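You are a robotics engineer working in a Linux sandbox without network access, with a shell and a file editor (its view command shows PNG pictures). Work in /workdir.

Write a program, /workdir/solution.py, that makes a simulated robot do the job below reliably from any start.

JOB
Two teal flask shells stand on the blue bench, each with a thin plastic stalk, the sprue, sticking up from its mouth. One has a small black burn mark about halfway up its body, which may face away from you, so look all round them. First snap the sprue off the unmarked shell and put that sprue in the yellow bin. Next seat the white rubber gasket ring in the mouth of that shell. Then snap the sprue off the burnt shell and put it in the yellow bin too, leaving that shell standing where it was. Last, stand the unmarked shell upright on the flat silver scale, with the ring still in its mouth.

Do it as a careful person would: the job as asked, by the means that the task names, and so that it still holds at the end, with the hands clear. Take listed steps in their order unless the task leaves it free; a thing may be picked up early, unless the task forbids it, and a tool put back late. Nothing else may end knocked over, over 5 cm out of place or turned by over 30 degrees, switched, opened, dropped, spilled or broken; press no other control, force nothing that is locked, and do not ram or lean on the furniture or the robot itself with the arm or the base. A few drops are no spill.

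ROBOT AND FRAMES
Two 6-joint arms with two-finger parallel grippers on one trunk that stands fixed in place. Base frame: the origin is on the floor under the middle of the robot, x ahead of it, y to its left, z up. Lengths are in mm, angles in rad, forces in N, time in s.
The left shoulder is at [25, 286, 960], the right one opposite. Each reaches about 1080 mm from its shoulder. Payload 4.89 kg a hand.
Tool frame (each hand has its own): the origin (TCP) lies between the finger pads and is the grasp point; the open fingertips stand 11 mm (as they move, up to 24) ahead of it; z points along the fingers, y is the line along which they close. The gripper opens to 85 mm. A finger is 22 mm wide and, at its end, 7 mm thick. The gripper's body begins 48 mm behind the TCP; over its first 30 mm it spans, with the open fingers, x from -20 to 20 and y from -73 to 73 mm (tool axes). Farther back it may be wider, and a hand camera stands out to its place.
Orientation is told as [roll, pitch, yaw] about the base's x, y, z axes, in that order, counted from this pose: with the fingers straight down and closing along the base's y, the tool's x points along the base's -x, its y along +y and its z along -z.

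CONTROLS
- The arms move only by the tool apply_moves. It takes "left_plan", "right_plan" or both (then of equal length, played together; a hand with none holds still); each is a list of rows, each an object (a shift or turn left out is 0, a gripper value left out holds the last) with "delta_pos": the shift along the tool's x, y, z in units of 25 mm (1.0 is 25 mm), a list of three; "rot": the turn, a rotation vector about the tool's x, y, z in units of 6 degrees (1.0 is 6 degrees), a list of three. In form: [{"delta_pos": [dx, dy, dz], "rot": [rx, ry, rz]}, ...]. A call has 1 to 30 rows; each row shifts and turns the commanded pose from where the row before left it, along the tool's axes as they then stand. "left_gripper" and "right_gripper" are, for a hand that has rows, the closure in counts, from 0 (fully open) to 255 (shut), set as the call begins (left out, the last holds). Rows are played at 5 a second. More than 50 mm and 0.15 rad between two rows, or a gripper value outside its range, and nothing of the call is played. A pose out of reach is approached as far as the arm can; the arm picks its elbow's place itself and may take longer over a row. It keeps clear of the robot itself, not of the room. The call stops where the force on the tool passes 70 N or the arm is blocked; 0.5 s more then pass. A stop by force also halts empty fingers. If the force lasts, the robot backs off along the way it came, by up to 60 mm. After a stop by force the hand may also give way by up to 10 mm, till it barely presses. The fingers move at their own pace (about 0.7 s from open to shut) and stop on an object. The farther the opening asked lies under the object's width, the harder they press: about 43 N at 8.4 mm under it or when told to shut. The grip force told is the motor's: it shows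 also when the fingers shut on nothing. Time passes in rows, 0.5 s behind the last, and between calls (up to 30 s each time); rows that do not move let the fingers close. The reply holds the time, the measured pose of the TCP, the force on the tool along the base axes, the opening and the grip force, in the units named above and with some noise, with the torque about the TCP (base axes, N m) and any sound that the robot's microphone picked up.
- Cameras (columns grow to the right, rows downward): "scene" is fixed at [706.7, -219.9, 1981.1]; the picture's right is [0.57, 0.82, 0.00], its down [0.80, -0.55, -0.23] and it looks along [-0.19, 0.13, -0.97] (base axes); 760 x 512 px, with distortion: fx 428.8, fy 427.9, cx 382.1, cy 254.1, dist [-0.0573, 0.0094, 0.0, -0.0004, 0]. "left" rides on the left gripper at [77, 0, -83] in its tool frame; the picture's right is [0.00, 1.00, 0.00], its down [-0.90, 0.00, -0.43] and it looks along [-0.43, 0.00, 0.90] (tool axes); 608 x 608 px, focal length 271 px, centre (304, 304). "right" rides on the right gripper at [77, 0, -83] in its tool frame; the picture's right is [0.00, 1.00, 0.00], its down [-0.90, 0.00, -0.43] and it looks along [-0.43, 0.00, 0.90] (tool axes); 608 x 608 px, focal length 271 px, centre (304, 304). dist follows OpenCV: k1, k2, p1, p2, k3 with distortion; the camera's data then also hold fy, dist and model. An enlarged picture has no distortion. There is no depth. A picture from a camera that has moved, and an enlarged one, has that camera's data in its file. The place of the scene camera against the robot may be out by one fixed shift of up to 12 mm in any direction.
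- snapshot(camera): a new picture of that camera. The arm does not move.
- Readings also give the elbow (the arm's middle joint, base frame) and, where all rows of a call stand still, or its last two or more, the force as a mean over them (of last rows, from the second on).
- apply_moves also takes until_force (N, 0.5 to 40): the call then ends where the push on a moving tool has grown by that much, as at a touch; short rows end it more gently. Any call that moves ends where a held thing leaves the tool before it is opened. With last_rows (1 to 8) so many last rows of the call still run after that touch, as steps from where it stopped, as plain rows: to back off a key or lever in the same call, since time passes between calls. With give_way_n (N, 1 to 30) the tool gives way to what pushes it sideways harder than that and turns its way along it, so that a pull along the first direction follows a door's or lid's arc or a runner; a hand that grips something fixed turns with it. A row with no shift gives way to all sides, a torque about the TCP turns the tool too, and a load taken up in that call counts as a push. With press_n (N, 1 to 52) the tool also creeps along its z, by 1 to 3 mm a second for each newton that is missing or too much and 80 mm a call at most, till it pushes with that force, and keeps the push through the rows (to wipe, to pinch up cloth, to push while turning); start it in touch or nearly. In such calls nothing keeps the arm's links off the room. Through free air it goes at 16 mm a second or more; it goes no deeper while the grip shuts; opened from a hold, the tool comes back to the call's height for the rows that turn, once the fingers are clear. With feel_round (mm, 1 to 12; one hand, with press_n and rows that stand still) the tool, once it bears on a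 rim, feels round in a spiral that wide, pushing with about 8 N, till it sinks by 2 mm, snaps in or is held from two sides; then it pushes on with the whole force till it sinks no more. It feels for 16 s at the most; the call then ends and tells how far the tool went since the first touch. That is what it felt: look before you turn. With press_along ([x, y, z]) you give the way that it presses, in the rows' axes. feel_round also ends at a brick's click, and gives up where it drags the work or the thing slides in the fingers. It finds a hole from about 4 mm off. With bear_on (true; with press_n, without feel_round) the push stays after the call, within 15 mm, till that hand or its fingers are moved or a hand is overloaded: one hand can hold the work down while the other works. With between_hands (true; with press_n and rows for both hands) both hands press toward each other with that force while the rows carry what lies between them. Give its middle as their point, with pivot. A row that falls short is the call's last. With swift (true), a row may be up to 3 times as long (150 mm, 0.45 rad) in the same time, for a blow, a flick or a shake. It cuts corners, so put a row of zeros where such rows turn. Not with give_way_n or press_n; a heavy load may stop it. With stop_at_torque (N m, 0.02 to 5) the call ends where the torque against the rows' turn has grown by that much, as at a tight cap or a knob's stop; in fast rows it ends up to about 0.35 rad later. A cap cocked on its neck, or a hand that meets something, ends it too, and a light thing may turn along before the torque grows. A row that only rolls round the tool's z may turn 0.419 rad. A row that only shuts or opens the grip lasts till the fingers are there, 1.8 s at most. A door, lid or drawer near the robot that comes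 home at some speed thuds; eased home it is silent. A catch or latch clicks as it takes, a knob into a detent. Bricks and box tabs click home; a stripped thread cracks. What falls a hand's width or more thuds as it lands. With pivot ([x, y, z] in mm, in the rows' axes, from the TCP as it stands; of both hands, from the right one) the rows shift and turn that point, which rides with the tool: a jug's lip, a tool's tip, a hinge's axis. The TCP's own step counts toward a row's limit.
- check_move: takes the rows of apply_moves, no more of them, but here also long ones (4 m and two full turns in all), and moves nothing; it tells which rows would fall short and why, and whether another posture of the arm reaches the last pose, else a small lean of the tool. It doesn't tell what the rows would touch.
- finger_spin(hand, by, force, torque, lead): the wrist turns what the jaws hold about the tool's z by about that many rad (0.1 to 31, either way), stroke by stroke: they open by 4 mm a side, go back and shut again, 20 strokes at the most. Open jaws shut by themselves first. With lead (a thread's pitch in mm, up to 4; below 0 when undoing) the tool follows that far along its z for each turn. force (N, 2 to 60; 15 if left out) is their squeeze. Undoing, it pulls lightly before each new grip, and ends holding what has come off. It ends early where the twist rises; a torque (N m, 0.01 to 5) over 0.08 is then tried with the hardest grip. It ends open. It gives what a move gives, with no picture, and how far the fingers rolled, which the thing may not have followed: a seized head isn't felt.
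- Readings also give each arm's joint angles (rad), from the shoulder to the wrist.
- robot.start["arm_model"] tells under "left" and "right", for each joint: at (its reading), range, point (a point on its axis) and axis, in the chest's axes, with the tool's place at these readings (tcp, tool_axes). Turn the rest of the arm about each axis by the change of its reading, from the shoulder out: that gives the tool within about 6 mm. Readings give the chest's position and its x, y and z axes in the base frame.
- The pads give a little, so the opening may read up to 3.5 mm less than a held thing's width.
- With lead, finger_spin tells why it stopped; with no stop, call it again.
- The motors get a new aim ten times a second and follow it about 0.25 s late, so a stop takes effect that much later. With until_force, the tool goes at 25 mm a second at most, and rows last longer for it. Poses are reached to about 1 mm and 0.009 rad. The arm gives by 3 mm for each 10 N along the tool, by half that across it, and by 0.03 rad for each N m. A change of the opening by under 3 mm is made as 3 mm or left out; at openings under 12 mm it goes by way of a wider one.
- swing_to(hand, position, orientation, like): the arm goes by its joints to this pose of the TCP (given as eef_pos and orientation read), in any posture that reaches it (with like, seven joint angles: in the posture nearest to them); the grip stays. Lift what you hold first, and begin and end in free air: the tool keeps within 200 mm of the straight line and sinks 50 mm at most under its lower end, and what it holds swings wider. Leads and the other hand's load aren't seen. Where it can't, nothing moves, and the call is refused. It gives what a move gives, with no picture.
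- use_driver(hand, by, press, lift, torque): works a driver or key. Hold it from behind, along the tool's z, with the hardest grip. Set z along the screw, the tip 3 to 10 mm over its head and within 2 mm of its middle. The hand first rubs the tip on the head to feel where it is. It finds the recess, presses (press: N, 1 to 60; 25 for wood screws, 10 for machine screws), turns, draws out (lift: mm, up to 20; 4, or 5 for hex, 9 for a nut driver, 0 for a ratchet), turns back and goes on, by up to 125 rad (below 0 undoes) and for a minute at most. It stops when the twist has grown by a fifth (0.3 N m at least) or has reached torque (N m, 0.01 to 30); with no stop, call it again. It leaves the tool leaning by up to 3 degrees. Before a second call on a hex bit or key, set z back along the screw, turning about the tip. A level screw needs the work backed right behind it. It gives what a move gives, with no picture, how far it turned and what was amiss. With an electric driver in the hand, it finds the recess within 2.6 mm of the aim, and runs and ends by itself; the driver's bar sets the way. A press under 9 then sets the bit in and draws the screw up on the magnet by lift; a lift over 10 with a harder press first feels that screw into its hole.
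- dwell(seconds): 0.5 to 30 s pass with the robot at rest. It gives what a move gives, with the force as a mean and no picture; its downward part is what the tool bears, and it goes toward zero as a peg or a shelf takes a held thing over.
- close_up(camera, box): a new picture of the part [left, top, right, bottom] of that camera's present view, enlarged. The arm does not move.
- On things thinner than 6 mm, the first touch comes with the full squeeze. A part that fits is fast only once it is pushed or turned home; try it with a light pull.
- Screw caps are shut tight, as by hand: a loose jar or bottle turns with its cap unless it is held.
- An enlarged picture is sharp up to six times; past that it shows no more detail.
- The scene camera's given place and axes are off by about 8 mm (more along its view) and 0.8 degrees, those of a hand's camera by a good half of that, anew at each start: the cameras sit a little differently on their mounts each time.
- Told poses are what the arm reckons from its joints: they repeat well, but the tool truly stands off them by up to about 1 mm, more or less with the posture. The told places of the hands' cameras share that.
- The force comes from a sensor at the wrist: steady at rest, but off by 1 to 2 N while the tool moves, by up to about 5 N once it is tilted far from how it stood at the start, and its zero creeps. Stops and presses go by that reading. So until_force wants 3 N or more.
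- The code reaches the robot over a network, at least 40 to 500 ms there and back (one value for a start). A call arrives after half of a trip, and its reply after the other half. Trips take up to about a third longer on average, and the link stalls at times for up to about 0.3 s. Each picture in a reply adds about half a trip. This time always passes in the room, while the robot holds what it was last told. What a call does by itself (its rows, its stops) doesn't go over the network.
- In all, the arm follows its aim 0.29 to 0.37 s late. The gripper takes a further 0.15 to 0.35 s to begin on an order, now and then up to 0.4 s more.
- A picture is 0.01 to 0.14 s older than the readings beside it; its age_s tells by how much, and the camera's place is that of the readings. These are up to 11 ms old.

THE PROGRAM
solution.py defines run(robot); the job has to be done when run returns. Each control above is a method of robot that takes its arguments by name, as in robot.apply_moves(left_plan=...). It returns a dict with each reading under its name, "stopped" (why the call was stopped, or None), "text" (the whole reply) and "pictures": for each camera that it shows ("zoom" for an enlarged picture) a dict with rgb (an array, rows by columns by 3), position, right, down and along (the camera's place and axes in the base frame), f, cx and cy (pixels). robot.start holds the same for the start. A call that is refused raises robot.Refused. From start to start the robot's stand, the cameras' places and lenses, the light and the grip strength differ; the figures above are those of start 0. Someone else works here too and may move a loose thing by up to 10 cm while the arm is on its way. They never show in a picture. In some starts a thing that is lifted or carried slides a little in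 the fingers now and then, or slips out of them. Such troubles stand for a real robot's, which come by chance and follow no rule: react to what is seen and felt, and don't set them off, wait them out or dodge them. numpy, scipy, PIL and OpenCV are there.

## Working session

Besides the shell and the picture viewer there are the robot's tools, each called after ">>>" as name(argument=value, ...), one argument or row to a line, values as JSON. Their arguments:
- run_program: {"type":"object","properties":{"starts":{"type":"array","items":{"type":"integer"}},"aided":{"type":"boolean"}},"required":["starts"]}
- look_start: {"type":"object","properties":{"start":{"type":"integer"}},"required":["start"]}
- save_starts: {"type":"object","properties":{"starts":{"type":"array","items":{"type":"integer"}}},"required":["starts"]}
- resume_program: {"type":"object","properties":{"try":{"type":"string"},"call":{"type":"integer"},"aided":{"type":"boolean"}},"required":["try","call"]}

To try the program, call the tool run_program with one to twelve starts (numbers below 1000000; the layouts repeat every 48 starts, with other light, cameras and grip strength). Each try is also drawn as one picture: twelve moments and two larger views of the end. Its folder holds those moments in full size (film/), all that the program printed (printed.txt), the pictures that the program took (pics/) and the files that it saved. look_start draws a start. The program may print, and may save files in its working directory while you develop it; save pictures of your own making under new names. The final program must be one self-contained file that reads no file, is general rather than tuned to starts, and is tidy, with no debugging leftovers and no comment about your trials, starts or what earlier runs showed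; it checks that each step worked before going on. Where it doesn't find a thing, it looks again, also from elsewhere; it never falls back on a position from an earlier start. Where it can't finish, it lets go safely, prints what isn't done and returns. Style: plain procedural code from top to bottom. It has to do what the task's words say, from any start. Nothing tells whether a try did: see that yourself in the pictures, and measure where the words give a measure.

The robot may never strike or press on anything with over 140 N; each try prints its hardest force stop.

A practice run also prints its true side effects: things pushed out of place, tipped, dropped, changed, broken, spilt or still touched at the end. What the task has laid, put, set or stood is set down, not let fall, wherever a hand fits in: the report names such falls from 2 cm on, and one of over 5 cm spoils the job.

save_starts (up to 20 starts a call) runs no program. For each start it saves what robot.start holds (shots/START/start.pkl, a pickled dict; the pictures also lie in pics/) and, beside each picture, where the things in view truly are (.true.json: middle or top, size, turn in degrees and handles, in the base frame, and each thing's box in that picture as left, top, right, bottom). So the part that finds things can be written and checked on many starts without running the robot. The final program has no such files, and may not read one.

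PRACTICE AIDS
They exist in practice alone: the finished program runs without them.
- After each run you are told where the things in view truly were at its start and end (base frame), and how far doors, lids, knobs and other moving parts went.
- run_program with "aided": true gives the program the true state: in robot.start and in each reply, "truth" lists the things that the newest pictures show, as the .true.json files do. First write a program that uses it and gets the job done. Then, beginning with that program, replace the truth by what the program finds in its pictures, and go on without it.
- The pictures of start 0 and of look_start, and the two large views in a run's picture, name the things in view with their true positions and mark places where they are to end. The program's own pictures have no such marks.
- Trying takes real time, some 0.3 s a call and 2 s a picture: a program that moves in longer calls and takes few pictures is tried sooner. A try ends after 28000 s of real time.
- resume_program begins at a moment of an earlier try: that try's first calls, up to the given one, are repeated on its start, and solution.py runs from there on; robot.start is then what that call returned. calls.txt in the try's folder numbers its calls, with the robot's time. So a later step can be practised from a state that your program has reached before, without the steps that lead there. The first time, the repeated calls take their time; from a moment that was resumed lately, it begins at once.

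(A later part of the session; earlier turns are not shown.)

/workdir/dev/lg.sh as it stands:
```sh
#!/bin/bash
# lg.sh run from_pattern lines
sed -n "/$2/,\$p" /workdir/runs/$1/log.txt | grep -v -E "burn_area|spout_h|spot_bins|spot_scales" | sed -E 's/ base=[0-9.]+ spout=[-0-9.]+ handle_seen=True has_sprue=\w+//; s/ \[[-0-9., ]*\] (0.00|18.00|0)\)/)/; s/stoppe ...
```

```bash
cd /workdir; dev/lg.sh 063_start209 "take_ring" 150 175 | grep -v -E "is_seated|find\(" | uniq -f2
```

```text
 194.1 c99 take_ring(left ([701.0, 400.8, 743.0],M) 39.00) -> None
 194.1 c99 pick_up_ring(left) -> None
 194.1 c100 ring_on_fingers(pic ([701.0, 400.6, 777.8],M)) -> True
 200.3 c104 measure_mouth(left) -> {xy=[636.6, 200.5] radius=27.04 dark=0.26}
 209.1 c110 ring_on_fingers(pic ([636.0, 200.9, 1126.6],M)) -> True
 230.5 c116 lay_ring(left {xy=[636.6, 200.5]}) -> None
 233.7 c120 measure_mouth(left) -> {xy=[639.7, 201.4] radius=23.00 dark=0.26}
 233.7 c120 gasket_fit({xy=[639.7, 201.4] radius=23.00 dark=0.26}) -> {cover=0.74 xy=[639.0, 201.0] radius=28.57 misfit=1.14 bulge=1.55}
 233.7 c120 across_bore({xy=[639.7, 201.4] radius=23.00 dark=0.26}) -> None
 233.7 c120 gasket_fit({xy=[639.7, 201.4] radius=23.00 dark=0.26}) -> {cover=0.74 xy=[639.0, 201.0] radius=28.57 misfit=1.14 bulge=1.55}
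 270.3 c138 press_ring(left {xy=[636.6, 200.5]}) -> None
 274.2 c142 measure_mouth(left) -> {xy=[639.2, 201.1] radius=23.31 dark=0.27}
 274.2 c142 gasket_fit({xy=[639.2, 201.1] radius=23.31 dark=0.27}) -> {cover=0.56 xy=[639.3, 201.1] radius=28.18 misfit=0.93 bulge=0.52}
 274.2 c142 across_bore({xy=[639.2, 201.1] radius=23.31 dark=0.27}) -> None
 274.2 c142 gasket_fit({xy=[639.2, 201.1] radius=23.31 dark=0.27}) -> {cover=0.56 xy=[639.3, 201.1] radius=28.18 misfit=0.93 bulge=0.52}
 287.7 c148 take_ring(left ([636.6, 200.5, 1090.0],M) 44.00) -> None
 305.0 c153 touch_down(left ([702.8, 401.2, 743.0],M) 5) -> False at [702.6, 400.9, 743.3]
 311.9 c157 put_ring_down(left) -> None
 318.2 c161 measure_mouth(left) -> {xy=[637.1, 201.4] radius=26.95 dark=0.29}
 318.2 c161 gasket_fit({xy=[637.1, 201.4] radius=26.95 dark=0.29}) -> {cover=0.10 xy=[637.2, 200.6] radius=28.92 misfit=1.88 bulge=1.58}
 318.2 c161 across_bore({xy=[637.1, 201.4] radius=26.95 dark=0.29}) -> [636.0, 198.5, 1067.0]
 318.2 c161 gasket_fit({xy=[637.1, 201.4] radius=26.95 dark=0.29}) -> {cover=0.10 xy=[637.2, 200.6] radius=28.92 misfit=1.88 bulge=1.58}
 329.3 c167 take_ring(left ([636.6, 200.5, 1090.0],M) 44.00) -> None
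 344.4 c172 touch_down(left ([702.8, 401.2, 743.0],M) 5) -> False at [703.3, 401.8, 742.5]
 347.6 c175 !! ['touch 4
 350.7 c176 put_ring_down(left) -> None
 357.0 c180 measure_mouth(left) -> {xy=[637.4, 204.7] radius=26.97 dark=0.26}
 357.0 c180 gasket_fit({xy=[637.4, 204.7] radius=26.97 dark=0.26}) -> {cover=0.24 xy=[637.3, 203.1] radius=28.10 misfit=6.05 bulge=9.16}
 357.0 c180 across_bore({xy=[637.4, 204.7] radius=26.97 dark=0.26}) -> [631.9, 195.2, 1067.0]
 357.0 c180 gasket_fit({xy=[637.4, 204.7] radius=26.97 dark=0.26}) -> {cover=0.24 xy=[637.3, 203.1] radius=28.10 misfit=6.05 bulge=9.16}
 370.6 c187 take_ring(left ([636.6, 200.5, 1090.0],M) 44.00) -> None
 382.6 c192 !! ['touch 12
 388.6 c194 touch_down(left ([702.8, 401.2, 743.0],M) 5) -> True at [703.5, 401.0, 746.4]
 399.8 c198 put_ring_down(left) -> None
 406.0 c202 measure_mouth(left) -> {xy=[638.2, 204.2] radius=26.99 dark=0.27}
 406.0 c202 gasket_fit({xy=[638.2, 204.2] radius=26.99 dark=0.27}) -> {cover=0.00 xy=[637.3, 204.1] radius=28.84 misfit=1.82 bulge=1.00}
 406.0 c202 across_bore({xy=[638.2, 204.2] radius=26.99 dark=0.27}) -> None
 408.9 c204 spot_rings(pic ([702.8, 401.2],(335.25,335.25))) -> ({xy=[696.0, 393.0] yaw=0 score=0.58})
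 412.3 c206 spot_rings(pic ([696.0, 393.0],(55,55))) -> ({xy=[695.0, 393.5] yaw=0 score=0.61})
 427.3 c214 take_ring(left ([695.5, 393.6, 743.0],M) 39.00) -> None
 427.3 c214 pick_up_ring(left) -> None
 427.3 c215 ring_on_fingers(pic ([696.0, 393.2, 777.4],M)) -> True
 433.8 c219 measure_mouth(left) -> {xy=[638.1, 204.3] radius=27.02 dark=0.27}
 445.8 c225 ring_on_fingers(pic ([637.9, 204.1, 1126.6],M)) -> False
 445.8 c225 lay_ring(left {xy=[638.1, 204.3]}) -> None
 461.1 c230 touch_down(left ([696.0, 393.0, 743.0],M) 5) -> False at [695.7, 392.6, 743.2]
 467.6 c234 put_ring_down(left) -> None
 473.1 c238 measure_mouth(left) -> {xy=[637.8, 204.6] radius=27.05 dark=0.26}
 473.1 c238 gasket_fit({xy=[637.8, 204.6] radius=27.05 dark=0.26}) -> {cover=0.00 xy=[637.9, 204.3] radius=29.85 misfit=1.12 bulge=1.08}
 473.1 c238 across_bore({xy=[637.8, 204.6] radius=27.05 dark=0.26}) -> None
 475.9 c240 spot_rings(pic ([696.0, 393.0],(335.25,335.25))) -> ({xy=[774.8, 518.2] yaw=0 score=0.45})
 478.4 c242 spot_rings(pic ([774.8, 518.2],(335.25,335.25))) -> ({xy=[774.0, 519.0] yaw=0 score=0.45})
 481.6 c244 spot_rings(pic ([774.0, 519.0],(55,55))) -> ({xy=[774.5, 516.5] yaw=0 score=0.41})
 499.5 c254 take_ring(left ([774.0, 517.4, 743.0],M) 39.00) -> None
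 499.5 c254 pick_up_ring(left) -> None
 499.5 c255 ring_on_fingers(pic ([773.6, 517.6, 777.3],M)) -> True
 506.0 c259 measure_mouth(left) -> {xy=[637.5, 204.7] radius=26.79 dark=0.26}
 514.6 c263 ring_on_fingers(pic ([637.9, 204.9, 1126.8],M)) -> True
 535.5 c269 lay_ring(left {xy=[637.5, 204.7]}) -> None
 539.3 c273 measure_mouth(left) -> {xy=[637.8, 204.6] radius=27.04 dark=0.26}
 539.3 c273 gasket_fit({xy=[637.8, 204.6] radius=27.04 dark=0.26}) -> {cover=0.00 xy=[637.8, 204.6] radius=29.66 misfit=1.57 bulge=0.21}
 539.3 c273 across_bore({xy=[637.8, 204.6] radius=27.04 dark=0.26}) -> None
 558.3 c279 put_ring_down(left) -> None
 564.6 c282 spot_rings(pic ([774.0, 519.0],(335.25,335.25))) -> ()
 568.6 c284 spot_rings(pic ((750.00,0.00),(330.00,720.00))) -> ()
 572.4 c286 spot_rings(pic ([600.0, 300.0],(335.25,335.25))) -> ()
 575.0 c288 spot_rings(pic ([600.0, 50.0],(335.25,335.25))) -> ()
 578.7 c290 spot_rings(pic ([600.0, -200.0],(335.25,335.25))) -> ()
 583.7 c292 spot_rings(pic ([780.0, 300.0],(335.25,335.25))) -> ()
 586.3 c294 spot_rings(pic ([780.0, 50.0],(335.25,335.25))) -> ()
 589.8 c296 spot_rings(pic ([780.0, -200.0],(335.25,335.25))) -> ()
 589.8 c296 find RAISED CannotFinish('the ring was not found')
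 589.8 c296 pick_up_ring RAISED CannotFinish('the ring was not found')
```

```bash
cd /workdir && cat src/a_head.py && cat src/e_job.py
```

```text
"""Trim two flask shells, seat a gasket in the unmarked one and stand it on the scale.

Lengths are in mm and in the base frame; angles are in degrees unless said otherwise.
A pose is a pair (position, rotation matrix whose columns are the tool's axes).
"""
import itertools
from contextlib import suppress
from types import SimpleNamespace

import cv2
import numpy as np
from scipy import ndimage
from scipy.optimize import least_squares
from scipy.spatial import KDTree
from scipy.spatial.transform import Rotation

# The bench and the things on it; their heights count from the bench top.
BENCH_Z, BENCH_FRONT = 720.0, 500.0
BENCH_AREA = (750.0, 0.0), (330.0, 720.0)
BODY_R, COLLAR_R, BORE_R = 74.0, 37.0, 27.0
SEAT_H, RIM_H, SPRUE_FOOT_H, SPRUE_TOP_H = 347.0, 365.0, 343.0, 421.0
HANDLE_R, HANDLE_H, HANDLE_WIDTH, STALK_WIDTH = 118.0, 258.0, 26.0, 6.5
RING_OUT_R, RING_IN_R, RING_H = 31.8, 25.5, 7.0
BIN_SIZE, BIN_H = (233.0, 148.0), 125.0
SCALE_SIZE, SCALE_H = (220.0, 170.0), 18.0

# The robot.
HANDS = ("left", "right")
JOINTS = [0, 1, 3, 4, 5, 6]
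FINGERS_DOWN = np.diag([-1.0, 1.0, -1.0])
CAMERA_IN_TOOL = np.array([77.0, 0.0, -83.0])
CAMERA_AXES = np.transpose([[0.0, 1.0, 0.0], [-0.903, 0.0, -0.43], [-0.43, 0.0, 0.903]])
FULL_OPEN, HALF_OPEN = 85.0, 45.0
TRAVEL_Z = BENCH_Z + SPRUE_TOP_H + 90
UP = np.array([0.0, 0.0, 1.0])

# How the work is done; heights count from the bench top.
TRIES = 4
HIGH_EYE, SIDE_EYE, SCALE_EYE = 555.0, 530.0, 420.0
SWEEP = [np.array([x, y]) for x in (600.0, 780.0) for y in (300.0, 50.0, -200.0, -450.0)]
CARRY_H, HOVER = 45.0, 100.0
RING_GRIP_H, DEEP_H, RING_SPREAD, RING_YAWS = 23.0, 13.0, 39.0, range(-90, 91, 30)


class CannotFinish(Exception):
    """A step has failed and there is nothing left to try."""


class Dropped(Exception):
    """What a hand was carrying has left it."""


# ---------------------------------------------------------------- geometry

def heading(angle):
    """Level unit vector at this angle from the base's x."""
    return np.array([np.cos(np.radians(angle)), np.sin(np.radians(angle)), 0.0])


def angle_of(vector):
    return np.degrees(np.arctan2(vector[1], vector[0]))


def above(xy, height):
    """The point at this height over the bench."""
    return np.array([xy[0], xy[1], BENCH_Z + height])


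def turn(axis, angle):
    return Rotation.from_rotvec(np.asarray(axis) * np.radians(angle)).as_matrix()


def turn_between(start, end):
    """Rotation vector (rad), in the axes of start, that leads to end."""
    return Rotation.from_matrix(start.T @ end).as_rotvec()


def attitude(yaw, lean=0.0, toward=0.0):
    """Fingers down and turned by yaw, then leant so that they point toward a heading."""
    return turn(heading(toward - 90), lean) @ turn(UP, yaw) @ FINGERS_DOWN


def swung(pose, pivot, axis, angle):
    """The pose turned about an axis through the pivot."""
    rotation = turn(axis, angle)
    return pivot + rotation @ (pose[0] - pivot), rotation @ pose[1]


def shifted(pose, shift):
    return pose[0] + shift, pose[1]


def backed(pose, distance):
    """The pose drawn back along the fingers."""
    return shifted(pose, -distance * pose[1][:, 2])


def apart(first, second):
    """Level distance between two places."""
    return np.linalg.norm(np.asarray(first)[:2] - np.asarray(second)[:2])


def straight(start, end, step=40.0):
    """Poses along the straight way from start (left out) to end, each within a row of the last."""
    shift, spin = end[0] - start[0], turn_between(start[1], end[1])
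    count = int(np.ceil(max(np.linalg.norm(shift) / step, np.linalg.norm(spin) / (step / 300), 1)))
    return [(start[0] + shift * t, start[1] @ Rotation.from_rotvec(spin * t).as_matrix())
            for t in np.arange(1, count + 1) / count]


def tip_reach(opening):
    """How far the fingertips stand ahead of the TCP at this opening."""
    return 24.0 - 13.0 * (opening / FULL_OPEN) ** 2.6



# ---------------------------------------------------------------- looking for things

def places_to_look(cell, guess, last):
    """Where a thing last was, then where the scene camera shows its like, then all over the bench."""
    if last is not None:
        yield last
    park(cell, *HANDS)
    for thing in guess(cell.robot.snapshot(camera="scene")["pictures"]["scene"], BENCH_AREA):
        yield thing.xy
    yield from SWEEP


def find(cell, hand, name, spot, eye, last=None, guess=None, level=0.0, **limits):
    """Find a thing with spot, in a picture taken from right above it at the eye's height."""
    for place in places_to_look(cell, guess or spot, last):
        for _ in range(3):
            eyes = [above(place, height) for height in (eye, HIGH_EYE)]
            if not aim(cell, hand, eyes, above(place, level), **limits):
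                break
            picture = take_picture(cell, hand)
            found = spot(picture, around(place, 0.55 * (HIGH_EYE - level) + 30))
            if not found:
                break
            if apart(found[0].xy, place) < 0.1 * (HIGH_EYE - level):
                found[0].picture = picture
                return found[0]
            place = found[0].xy
    raise CannotFinish(f"the {name} was not found")


def find_bin(cell, hand):
    cell.bin = find(cell, hand, "bin", spot_bins, HIGH_EYE, cell.bin and cell.bin.xy)


def measure_mouth(cell, hand, xy, base):
    """The bore's middle, its apparent radius and the brightness below which it is dark."""
    seat = above(xy, base + SEAT_H)
    zoom = take_picture(cell, hand, circle(seat, 55))
    dark = np.nanpercentile(sample(zoom, brightness(zoom), circle(seat, np.arange(2.0, 21.0))), 30) + 0.25
    xy, _, _ = edge_circle(zoom, np.minimum(brightness(zoom), dark), seat, 16, 38)
    xy, radius, _ = edge_circle(zoom, brightness(zoom), above(xy, base + SEAT_H), 21, 30)
    return SimpleNamespace(xy=xy, radius=radius, dark=dark, zoom=zoom, seat=above(xy, base + SEAT_H))


def find_mouth(cell, hand, shell=None, **limits):
    """Find the mouth of this shell, or with none given, of a shell that is not yet known."""
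    base = shell.base if shell else 0.0

    def not_others(found):
        return [thing for thing in found
                if all(other is shell or apart(thing.xy, other.xy) > BODY_R for other in cell.shells)]

    return find(cell, hand, "shell", lambda picture, area: not_others(spot_mouths(picture, area, base)),
                HIGH_EYE + base, shell and shell.xy,
                lambda picture, area: not_others(spot_shells([picture], area)), base + SEAT_H, **limits)


def locate_shell(cell, hand, shell, **limits):
    """Bring the shell's place and heading up to date from plumb above; returns its mouth."""
    found = find_mouth(cell, hand, shell, **limits)
    mouth = measure_mouth(cell, hand, found.xy, shell.base)
    spout = spout_heading(found.picture, mouth.xy, shell.base)
    if spout is not None and (shell.has_sprue or apart(mouth.xy, shell.xy) > 20):
        shell.spout, shell.handle_seen = spout, True
    shell.xy = mouth.xy
    return mouth


def stays_put(cell, hand, shell):
    """Whether the shell's mouth, seen from where the hand is, is where it was."""
    found = spot_mouths(take_picture(cell, hand), around(shell.xy, 60), shell.base)
    return bool(found) and apart(found[0].xy, shell.xy) < 6


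# ---------------------------------------------------------------- which shell is which

def calibrate(cell, hand, shell):
    """Learn how the hand's camera sits, from one mouth seen with the hand turned both ways."""
    for _ in range(TRIES):
        first = locate_shell(cell, hand, shell, yaws=[-90], leans=[0])
        rotation = tool_pose(cell, hand)[1]
        second = locate_shell(cell, hand, shell, yaws=[90], leans=[0])
        if apart(first.xy, second.xy) < 30 and abs(first.radius - second.radius) < 0.7 and shell.handle_seen:
            shell.xy = (first.xy + second.xy) / 2
            depth = (HIGH_EYE - SEAT_H) * (1 - 2 * BORE_R / (first.radius + second.radius))
            cell.camera_error[hand] = np.r_[first.xy - shell.xy, depth] @ rotation
            return
    raise CannotFinish("a shell could not be measured")


def look_round(cell, hand, shell, first_bearing):
    """The area of the largest burn mark that shows from four sides of the shell."""
    areas = [0]
    body = np.array([circle(above(shell.xy, height), BODY_R + 16) for height in (60, 290)])
    for bearing in range(first_bearing, first_bearing + 360, 90):
        eyes = [above(shell.xy, SIDE_EYE) + distance * heading(bearing) for distance in (280, 230, 180)]
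        if aim(cell, hand, eyes, above(shell.xy, 180)):
            areas.append(burn_area(take_picture(cell, hand, body), shell))
    return max(areas)


def new_shell(xy):
    return SimpleNamespace(xy=xy, base=0.0, spout=0.0, handle_seen=False, has_sprue=True)


def survey(cell):
    """Find both shells and look all round them; returns the unmarked and the burnt one."""
    guesses = spot_shells(list(cell.robot.start["pictures"].values()), BENCH_AREA)
    cell.shells = [new_shell(guess.xy) for guess in guesses[:2]]
    for hand in HANDS[len(cell.shells):]:
        cell.shells.append(new_shell(find_mouth(cell, hand).xy))
    cell.shells.sort(key=lambda shell: -shell.xy[1])
    for first_bearing in (45, 0, 20):
        burns = []
        for hand, shell in zip(HANDS, cell.shells):
            if cell.camera_error[hand].any():
                locate_shell(cell, hand, shell)
            else:
                calibrate(cell, hand, shell)
            burns.append(look_round(cell, hand, shell, first_bearing))
        if max(burns) > max(15, 2 * min(burns)):
            return [cell.shells[index] for index in np.argsort(burns)]
    raise CannotFinish("the burnt shell could not be told from the other")


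# ---------------------------------------------------------------- sprues

def stalk_pose(cell, hand, shell):
    """A grip near the top of the stalk, with the hand leaning away from the handle."""
    side, options = np.sign(cell.shoulder[hand][1]), []
    for lean, toward in [(0, 90), (0, 45), *itertools.product((20, 35, 45), (75, 60, 45, 30))]:
        pose = above(shell.xy, SPRUE_TOP_H - 9), attitude(180 - side * toward, lean, -side * toward)
        options.append((backed(pose, 14), 0.2 * lean))
    pose = best_pose(cell, hand, options, 60, 30, enough=20)
    if pose is None:
        raise CannotFinish("the sprue is out of reach")
    return pose


def take_handle(cell, hand, hold):
    """Close in on the handle and grip it; tells whether it is held."""
    if move(cell, hand, hold, step=20, until_force=8)[1]:
        return False
    settle(cell, hand, hold)
    set_jaws(cell, hand, 0)
    return abs(opening_of(cell, hand) - HANDLE_WIDTH) < 4


def take_stalk(cell, hand, grip):
    """Come down astride the stalk and grip it; tells whether it is held."""
    move(cell, hand, shifted(grip, 30 * UP), opening=30)
    settle(cell, hand, shifted(grip, 30 * UP))
    if move(cell, hand, grip, step=15, until_force=6)[1]:
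        return False
    set_jaws(cell, hand, 0)
    return abs(opening_of(cell, hand) - STALK_WIDTH) < 3


def break_off(cell, hand, foot):
    """Pull and bend the gripped stalk till it snaps, and lift it; tells whether it came along."""
    grip = cell.commanded[hand]
    axis = np.cross(UP, grip[1][:, 1])
    for count in range(1, 9):
        pull = shifted(swung(grip, foot, axis, 0.8 * min(count, 3)), 2 * count * UP)
        text, stopped = move(cell, hand, pull, rest=2, in_touch=True)
        if stopped or "pop" in text:
            break
    _, stopped = move(cell, hand, shifted(grip, 45 * UP), step=15, until_force=10)
    return not stopped and opening_of(cell, hand) > 3


def snap_sprue(cell, hand, shell):
    """One try, with the other hand steadying the shell by its handle.

    Returns where the sprue's foot is in the tool's frame, or None if the hand has no sprue.
    """
    holder, foot = other_hand(hand), None
    grip = stalk_pose(cell, hand, shell)
    travel(cell, hand, shifted(grip, 70 * UP), opening=70)
    if not stays_put(cell, hand, shell):
        return None
    hold = (above(shell.xy, HANDLE_H) - HANDLE_R * heading(shell.spout),
            attitude(shell.spout, 22, shell.spout))
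    travel(cell, holder, backed(hold, 70), opening=55)
    if stays_put(cell, hand, shell) and take_handle(cell, holder, hold):
        xy = measure_mouth(cell, hand, shell.xy, 0).xy
        grip, shell.xy = shifted(grip, np.r_[xy - shell.xy, 0]), xy
        if take_stalk(cell, hand, grip) and break_off(cell, hand, above(xy, SPRUE_FOOT_H)):
            foot = (above(xy, SPRUE_FOOT_H) - grip[0]) @ grip[1]
            cell.release[hand], shell.has_sprue = 22, False
        else:
            set_jaws(cell, hand, 30, in_touch=True)
            move(cell, hand, shifted(grip, 70 * UP), step=20)
    set_jaws(cell, holder, 55)
    move(cell, holder, backed(hold, 70), step=25)
    park(cell, holder)
    return foot


def bin_pose(cell, hand, foot):
    """A pose that has the sprue's foot on the floor of the bin and the hand clear of its walls."""
    length, width, options = heading(cell.bin.yaw), heading(cell.bin.yaw - 90), []
    for along, across, yaw, toward in itertools.product(
            (-30, 0, 30), (-25, -10, 10, 25), (-105, -75, 75, 105), (-150, -30, 30, 150)):
        rotation = attitude(cell.bin.yaw + yaw, 22, cell.bin.yaw + toward)
        position = above(cell.bin.xy, 4) + along * length + across * width - rotation @ foot
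        if abs((position - above(cell.bin.xy, 0)) @ width) < 55:
            options.append(((position, rotation), 0.1 * abs(across) + 0.03 * abs(along)))
    pose = best_pose(cell, hand, options, 130, 15)
    if pose is None:
        raise CannotFinish("the hand cannot reach into the bin")
    return pose


def lay_in_bin(cell, hand, foot):
    """Lower the held sprue till it bears on the floor of the bin, and leave it there."""
    for _ in range(TRIES):
        pose = bin_pose(cell, hand, foot)
        travel(cell, hand, shifted(pose, 140 * UP), step=30)
        seen = spot_bins(take_picture(cell, hand), around(cell.bin.xy, 260))
        if seen and apart(seen[0].xy, cell.bin.xy) < 20:
            break
        last = cell.bin.xy
        find_bin(cell, hand)
        if apart(last, cell.bin.xy) < 8:
            travel(cell, hand, shifted(pose, 140 * UP), step=30)
            break
    else:
        raise CannotFinish("the bin does not stay in its place")
    lower = [shifted(pose, -depth * UP) for depth in range(5, 60, 5)]
    lowest = [pose, *itertools.takewhile(lambda low: clearance(cell, hand, [low], 22) > 2, lower)][-1]
    with suppress(Dropped):
        move(cell, hand, shifted(pose, 35 * UP), step=25)
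        touch_down(cell, hand, lowest, 3)
        let_go(cell, hand)
    move(cell, hand, shifted(pose, 140 * UP), step=25)


def in_bin(cell, xy):
    local = (above(xy, 0) - above(cell.bin.xy, 0)) @ turn(UP, cell.bin.yaw)
    return np.all(np.abs(local[:2]) < np.array(BIN_SIZE) / 2)
< truncated lines 359-384 >
...r sprue in spot_sprues(picture, area)
                if not in_bin(cell, sprue.xy) and not behind_shell(cell, picture, sprue.xy)]

    sprue = find(cell, hand_for(cell.dropped_at), "fallen sprue", spot, HIGH_EYE, cell.dropped_at)
    hand, grip = fallen_stalk_pose(cell, sprue)
    cell.dropped_at = sprue.xy
    travel(cell, hand, shifted(grip, HOVER * UP), opening=HALF_OPEN)
    for near in spot_sprues(take_picture(cell, hand), around(sprue.xy, 55))[:1]:
        grip = shifted(grip, np.r_[near.xy - sprue.xy, 0])
    move(cell, hand, shifted(grip, 30 * UP), opening=16)
    settle(cell, hand, shifted(grip, 30 * UP))
    touch_down(cell, hand, shifted(grip, -4 * UP), 4)
    set_jaws(cell, hand, 0, in_touch=True)
    move(cell, hand, shifted(grip, 50 * UP), step=15)
    if opening_of(cell, hand) > 3:
        cell.release[hand] = 22
        lay_in_bin(cell, hand, np.array([0.0, 0.0, 62.0]))


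def look_in_bin(cell, hand):
    """Find the bin; returns what lies on its floor."""
    find_bin(cell, hand)
    return litter(take_picture(cell, hand, bin_floor(cell.bin)), cell.bin)


def trim(cell, shell):
    """Snap the shell's sprue off and put it in the bin."""
    hand, cell.dropped_at = hand_for(heading(shell.spout)), shell.xy
    before = look_in_bin(cell, hand)
    for _ in range(TRIES + 2):
        with suppress(Dropped):
            if not shell.has_sprue:
                recover_sprue(cell)
            elif (foot := snap_sprue(cell, hand, shell)) is not None:
                lay_in_bin(cell, hand, foot)
        if not shell.has_sprue and new_litter(before, look_in_bin(cell, hand)) > 220:
            return
        shell.has_sprue = across_bore(locate_shell(cell, hand, shell)) is not None
    raise CannotFinish("a sprue could not be brought to the bin")


# ---------------------------------------------------------------- the gasket ring

def upright_pose(cell, hand, position, yaws, opening):
    """Fingers straight down at the position, turned to whichever of the yaws suits best; or None."""
    poses = [(position, attitude(yaw)) for yaw in yaws]
    return best_pose(cell, hand, [(pose, roll_to(cell, hand, pose)) for pose in poses], 40, opening, enough=15)


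def mouth_pose(cell, hand, shell, height, yaw):
    """Fingers straight down over the mouth, with the TCP this high over the seat."""
    pose = upright_pose(cell, hand, above(shell.xy, SEAT_H + height), [yaw, yaw + 180], RING_SPREAD)
    if pose is None:
        raise CannotFinish("the hand cannot stand upright over the mouth")
    return pose


def take_ring(cell, hand, grip, spread):
    """Reach into the ring, spread the fingers, which keeps it round, and lift it."""
    top = shifted(grip, 35 * UP)
    travel(cell, hand, top, rise=30, opening=18)
    settle(cell, hand, top)
    move(cell, hand, grip, step=10, rest=1, until_force=6)
    if tool_pose(cell, hand)[0][2] - grip[0][2] < 3:
        for opening in (32, spread):
            set_jaws(cell, hand, opening, in_touch=True)
        cell.release[hand] = 22
    move(cell, hand, top, step=10)


def put_ring_down(cell, hand):
    """Leave the ring where it was taken from; shut fingers pressed on the bench shed one that clings."""
    pose = upright_pose(cell, hand, above(cell.ring_place, RING_GRIP_H), RING_YAWS, RING_SPREAD)
    if pose is None:
        raise CannotFinish("there is no room to put the ring down")
    travel(cell, hand, shifted(pose, 35 * UP), rise=30, step=25)
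    if hand in cell.release:
        touch_down(cell, hand, pose, 5)
        let_go(cell, hand)
    set_jaws(cell, hand, 0)
    move(cell, hand, shifted(pose, -4 * UP), step=3, rest=2, until_force=12)
    move(cell, hand, shifted(pose, 35 * UP), step=10)


def drag_ring(cell, hand, xy):
    """Hook the ring with shut, leaning fingers and draw it to where the hand can stand upright."""
    for distance, lean, toward in itertools.product((50, 90, 130), (20, 35), range(0, 360, 30)):
        hook = backed((above(xy, 5), attitude(toward + 180, lean, toward)), tip_reach(0))
        goal = above(xy, RING_GRIP_H) - (distance - 15) * heading(toward)
        end = shifted(hook, -distance * heading(toward))
        if (goal[0] > BENCH_FRONT + 45 and clearance(cell, hand, [backed(hook, 60), hook, end], 0) > 8
                and upright_pose(cell, hand, goal, RING_YAWS, FULL_OPEN) is not None):
            travel(cell, hand, backed(hook, 60), rise=30, opening=0)
            move(cell, hand, hook, step=10, until_force=6)
            move(cell, hand, end, step=10, until_force=10)
            move(cell, hand, backed(cell.commanded[hand], 60), step=15)
            return goal[:2]
    raise CannotFinish("the ring lies where the hand cannot reach it")


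def pick_up_ring(cell, hand):
    """One try at taking the ring from the bench."""
    cell.ring_place = find(cell, hand, "ring", spot_rings, HIGH_EYE, cell.ring_place).xy
    grip = upright_pose(cell, hand, above(cell.ring_place, RING_GRIP_H), RING_YAWS, RING_SPREAD)
    if grip is None:
        cell.ring_place = drag_ring(cell, hand, cell.ring_place)
        return
    travel(cell, hand, shifted(grip, HOVER * UP), rise=30)
    for ring in spot_rings(take_picture(cell, hand), around(cell.ring_place, 55))[:1]:
        zoom = take_picture(cell, hand, circle(above(ring.xy, 0), 70))
        xy, _, _ = edge_circle(zoom, -whiteness(zoom), above(ring.xy, RING_H - 2), 28.5, 36)
        if apart(xy, cell.ring_place) < 15:
            take_ring(cell, hand, (above(xy, RING_GRIP_H), grip[1]), RING_SPREAD)


def holds_ring(cell, hand):
    return hand in cell.release and ring_on_fingers(take_picture(cell, hand), tool_pose(cell, hand))


def lay_ring(cell, hand, shell):
    """Push the ring down the mouth on fingers that reach on into the bore, so that it cannot tip in."""
    locate_shell(cell, hand, shell)
    pose = mouth_pose(cell, hand, shell, DEEP_H, shell.spout - 90)
    top = shifted(pose, (60 - DEEP_H) * UP)
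    travel(cell, hand, top, step=25)
    settle(cell, hand, top)
    if holds_ring(cell, hand):
        move(cell, hand, shifted(top, -13 * UP), step=8)
        move(cell, hand, pose, step=2, rest=2, until_force=15, in_touch=True)
        if tool_pose(cell, hand)[0][2] < pose[0][2] + 15:
            del cell.release[hand]
            for opening in (RING_SPREAD - 3, RING_SPREAD - 6, 22):
                set_jaws(cell, hand, opening, in_touch=True)
        move(cell, hand, top, step=10)


def press_ring(cell, hand, shell):
    """Press the ring home all round, two opposite places at a time, a little deeper each time."""
    opening = 44
    for angle, height in ((90, 4), (0, 1), (90, -1), (45, -1), (135, -1), (0, -1)):
        top = mouth_pose(cell, hand, shell, 45, shell.spout - angle)
        go_unhindered(cell, hand, by_joints(cell, hand, cell.commanded[hand], top), opening)
        settle(cell, hand, top)
        down = above(shell.xy, SEAT_H + RING_H + height + tip_reach(opening)), top[1]
        move(cell, hand, down, step=4, rest=2, in_touch=True, until_force=30)
        move(cell, hand, top, step=15)


def is_seated(mouth):
    """A seated ring is squeezed smaller by its seat, is true to the bore, and nowhere bulges out."""
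    fit = gasket_fit(mouth)
    return (fit.cover > 0.8 and mouth.radius < BORE_R - 0.6 and fit.radius < RING_OUT_R - 0.3
            and max(fit.misfit, fit.bulge) < 0.9 and apart(fit.xy, mouth.xy) < 1)


def seat_gasket(cell, shell):
    """Lay the ring in the shell's mouth and press it home; one that lies askew is taken out again."""
    hand, laid, pressed = hand_for(shell.xy), False, False
    for _ in range(3 * TRIES):
        axis = shell.xy
        mouth = locate_shell(cell, hand, shell)
        if pressed and is_seated(mouth):
            return
        cover, low_side = gasket_fit(mouth).cover, across_bore(mouth)
        in_mouth = cover > 0.15 or low_side is not None
        if in_mouth and apart(axis, mouth.xy) < 14 and not is_seated(mouth):
            shell.xy = axis
        pressed = cover > 0.7 and low_side is None and apart(shell.xy, mouth.xy) < 4
        with suppress(Dropped):
            if pressed:
                press_ring(cell, hand, shell)
            elif in_mouth:
                slope = angle_of((mouth.xy if low_side is None else low_side[:2]) - shell.xy)
                take_ring(cell, hand, mouth_pose(cell, hand, shell, RING_GRIP_H, slope), RING_SPREAD + 5)
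            else:
                if laid:
                    put_ring_down(cell, hand)
                pick_up_ring(cell, hand)
                if laid := holds_ring(cell, hand):
                    lay_ring(cell, hand, shell)
            if hand in cell.release:
                put_ring_down(cell, hand)
                laid = False
    raise CannotFinish("the ring could not be seated")


# ---------------------------------------------------------------- onto the scale

def carried(pose, shell, xy, angle, height):
    """Where a hand that grips the shell is, once the shell is at xy, turned, with its base this high."""
    return shifted(swung(pose, above(shell.xy, 0), UP, angle), np.r_[xy - shell.xy, height - shell.base])


def shell_route(cell, hand, shell, goal):
    """Places along the shortest way with one bend that keeps the shell clear of tall things."""
    def route(via):
        return np.vstack([np.linspace(shell.xy, via, 10), np.linspace(via, goal, 10)[1:]])

    def cost(via):
        balls = [np.array([[*above(xy, CARRY_H + BODY_R), BODY_R]]) for xy in route(via)]
        squeeze = sum(max(40 - gap(cell, hand, ball), 0) ** 2 for ball in balls)
        return apart(shell.xy, via) + apart(via, goal) + squeeze / 4 + apart(via, middle) / 20

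    middle = (shell.xy + goal) / 2
    vias = level_grid(around(middle, 25 * (apart(shell.xy, goal) // 45)), 0, 25)[..., :2].reshape(-1, 2)
    return route(min(vias, key=cost))


def plan_carry(cell, hand, shell, goal):
    """A grip on the shell's collar, and the hand's poses from there to over the goal."""
    shells, best, best_score = cell.shells, None, 0.0
    cell.shells = [other for other in shells if other is not shell]
    route = shell_route(cell, hand, shell, goal)
    for lean, skew, angle in itertools.product((25, 35, 45), (-15, 0, 15), range(-60, 61, 15)):
        cost, toward = abs(angle) / 10 + 0.4 * (lean - 25), shell.spout + skew
        if 40 - cost <= best_score:
            continue
        grip = above(shell.xy, shell.base + 353), attitude(toward + 180, lean, toward)
        way = [carried(grip, shell, xy, share * angle, CARRY_H)
               for xy, share in zip(route, np.linspace(0, 1, len(route)))]
        room = clearance(cell, hand, [shifted(grip, 60 * UP), grip, *way[::2], shifted(way[-1], 55 * UP)])
        if min(room, 40) - cost > best_score:
            best, best_score = (grip, way, angle), min(room, 40) - cost
    cell.shells = shells
    if best is None:
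        raise CannotFinish("there is no way to carry the shell to the scale")
    return best


def take_collar(cell, hand, grip):
    """Grip the collar, closing in small steps since a jolt would unseat the ring; tells if it is held."""
    if move(cell, hand, grip, step=15, until_force=6)[1]:
        return False
    settle(cell, hand, grip)
    for opening in (80, 76, 74, 72, 69, 66, 0):
        set_jaws(cell, hand, opening, in_touch=True)
    return abs(opening_of(cell, hand) - 2 * COLLAR_R) < 4


def carry_shell(cell, hand, shell, goal, base):
    """One try at carrying the shell just clear of the bench, and setting it down on a base this high.

    Tells whether the shell slipped out of the hand.
    """
    grip, way, angle = plan_carry(cell, hand, shell, goal)
    travel(cell, hand, shifted(grip, 60 * UP), opening=FULL_OPEN)
    slipped = False
    if stays_put(cell, hand, shell) and take_collar(cell, hand, grip):
        cell.release[hand] = FULL_OPEN
        try:
            poses = [cell.commanded[hand]]
            for pose in way:
                poses += straight(poses[-1], pose, 20)
            go_unhindered(cell, hand, poses[1:])
            settle(cell, hand, way[-1])
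            if not touch_down(cell, hand, shifted(way[-1], (base - CARRY_H - 10) * UP), 4):
                raise CannotFinish("the shell found nothing to stand on")
            let_go(cell, hand)
            shell.spout += angle
        except Dropped:
            slipped = True
        shell.xy = tool_pose(cell, hand)[0][:2]
    set_jaws(cell, hand, FULL_OPEN)
    move(cell, hand, shifted(cell.commanded[hand], 60 * UP), step=15)
    return slipped


def stand_on_scale(cell, shell):
    """Stand the shell in the middle of the scale; a ring that is loose, or was jolted, is seated anew first."""
    hand, home, reseatings, jolted = other_hand(hand_for(heading(shell.spout))), shell.xy, 3, False
    scale = find(cell, hand, "scale", spot_scales, SCALE_EYE, guess=spot_plates)
    for _ in range(4 * TRIES):
        shell.base = SCALE_H if apart(shell.xy, scale.xy) < SCALE_SIZE[1] / 2 else 0.0
        seated = is_seated(locate_shell(cell, hand, shell))
        if reseatings and (jolted or not seated) and apart(shell.xy, home) < 100:
            with suppress(CannotFinish):
                seat_gasket(cell, shell)
            reseatings, jolted = reseatings - 1, False
        elif reseatings and not seated:
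            jolted = carry_shell(cell, hand, shell, home, 0.0)
        elif apart(shell.xy, scale.xy) > 9:
            jolted = carry_shell(cell, hand, shell, scale.xy, SCALE_H)
        elif seated:
            return
        else:
            raise CannotFinish("the ring has come loose")
    raise CannotFinish("the shell could not be stood on the scale")


# ---------------------------------------------------------------- the job

def clear_hands(cell):
    """Set down whatever is still held, and draw both hands back."""
    for hand in HANDS:
        try:
            if hand in cell.release:
                position, rotation = cell.commanded[hand]
                touch_down(cell, hand, (above(position, 24), rotation), 4)
                let_go(cell, hand)
            elif hand not in cell.parked:
                set_jaws(cell, hand, max(opening_of(cell, hand), HALF_OPEN))
            park(cell, hand)
        except (CannotFinish, Dropped, cell.robot.Refused):
            print(f"The {hand} hand could not be drawn back.")


def run(robot):
    cell = new_cell(robot)
    to_do = ["the unmarked shell's sprue is not in the bin", "the ring is not seated",
             "the burnt shell's sprue is not in the bin", "the unmarked shell is not on the scale"]
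    try:
        unmarked, burnt = survey(cell)
        trim(cell, unmarked)
        to_do.pop(0)
        seat_gasket(cell, unmarked)
        to_do.pop(0)
        trim(cell, burnt)
        to_do.pop(0)
        stand_on_scale(cell, unmarked)
        print("The job is done.")
    except (CannotFinish, Dropped, robot.Refused) as trouble:
        print(f"Stopped because {trouble}: {'; '.join(to_do)}.")
    clear_hands(cell)
```

```bash
cd /workdir && ls runs/063_start209 && ls runs/063_start209/pics | wc -l && cat dev/lg.sh dev/mont.py && wc -l src/*.py
```

```text
calls.txt
film
film.png
log.txt
pics
printed.txt
solution.py
150
#!/bin/bash
# lg.sh run from_pattern lines
sed -n "/$2/,\$p" /workdir/runs/$1/log.txt | grep -v -E "burn_area|spout_h|spot_bins|spot_scales" | sed -E 's/ base=[0-9.]+ spout=[-0-9.]+ handle_seen=True has_sprue=\w+//; s/ \[[-0-9., ]*\] (0.00|18.00|0)\)/)/; s/stopped in row ([0-9]+).*changed.*/touch \1/' | cut -c1-${4:-150} | head -${3:-50}
import sys,cv2,numpy as np,glob,os
def mont(files,out,cols=3,size=600):
    ims=[]
    for f in files:
        im=cv2.imread(f); s=size/max(im.shape[:2]); im=cv2.resize(im,None,fx=s,fy=s,interpolation=cv2.INTER_AREA if s<1 else cv2.INTER_CUBIC)
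        c=np.zeros((size,size,3),np.uint8); c[:im.shape[0],:im.shape[1]]=im[:size,:size]
        cv2.putText(c,(f.split('/')[-3][:14]+' ' if f.count('/')>1 else '')+os.path.basename(f)[:-4],(4,16),0,.5,(0,0,255),1); ims.append(c)
    while len(ims)%cols: ims.append(np.zeros_like(ims[0]))
    cv2.imwrite(out,np.vstack([np.hstack(ims[i:i+cols]) for i in range(0,len(ims),cols)]))
if __name__=='__main__':
    mont(sys.argv[3:],'/workdir/dev/v.png',int(sys.argv[1]),int(sys.argv[2]))
  114 src/a_head.py
  300 src/b_arm.py
   74 src/c_look.py
  250 src/d_find.py
  591 src/e_job.py
 1329 total
```

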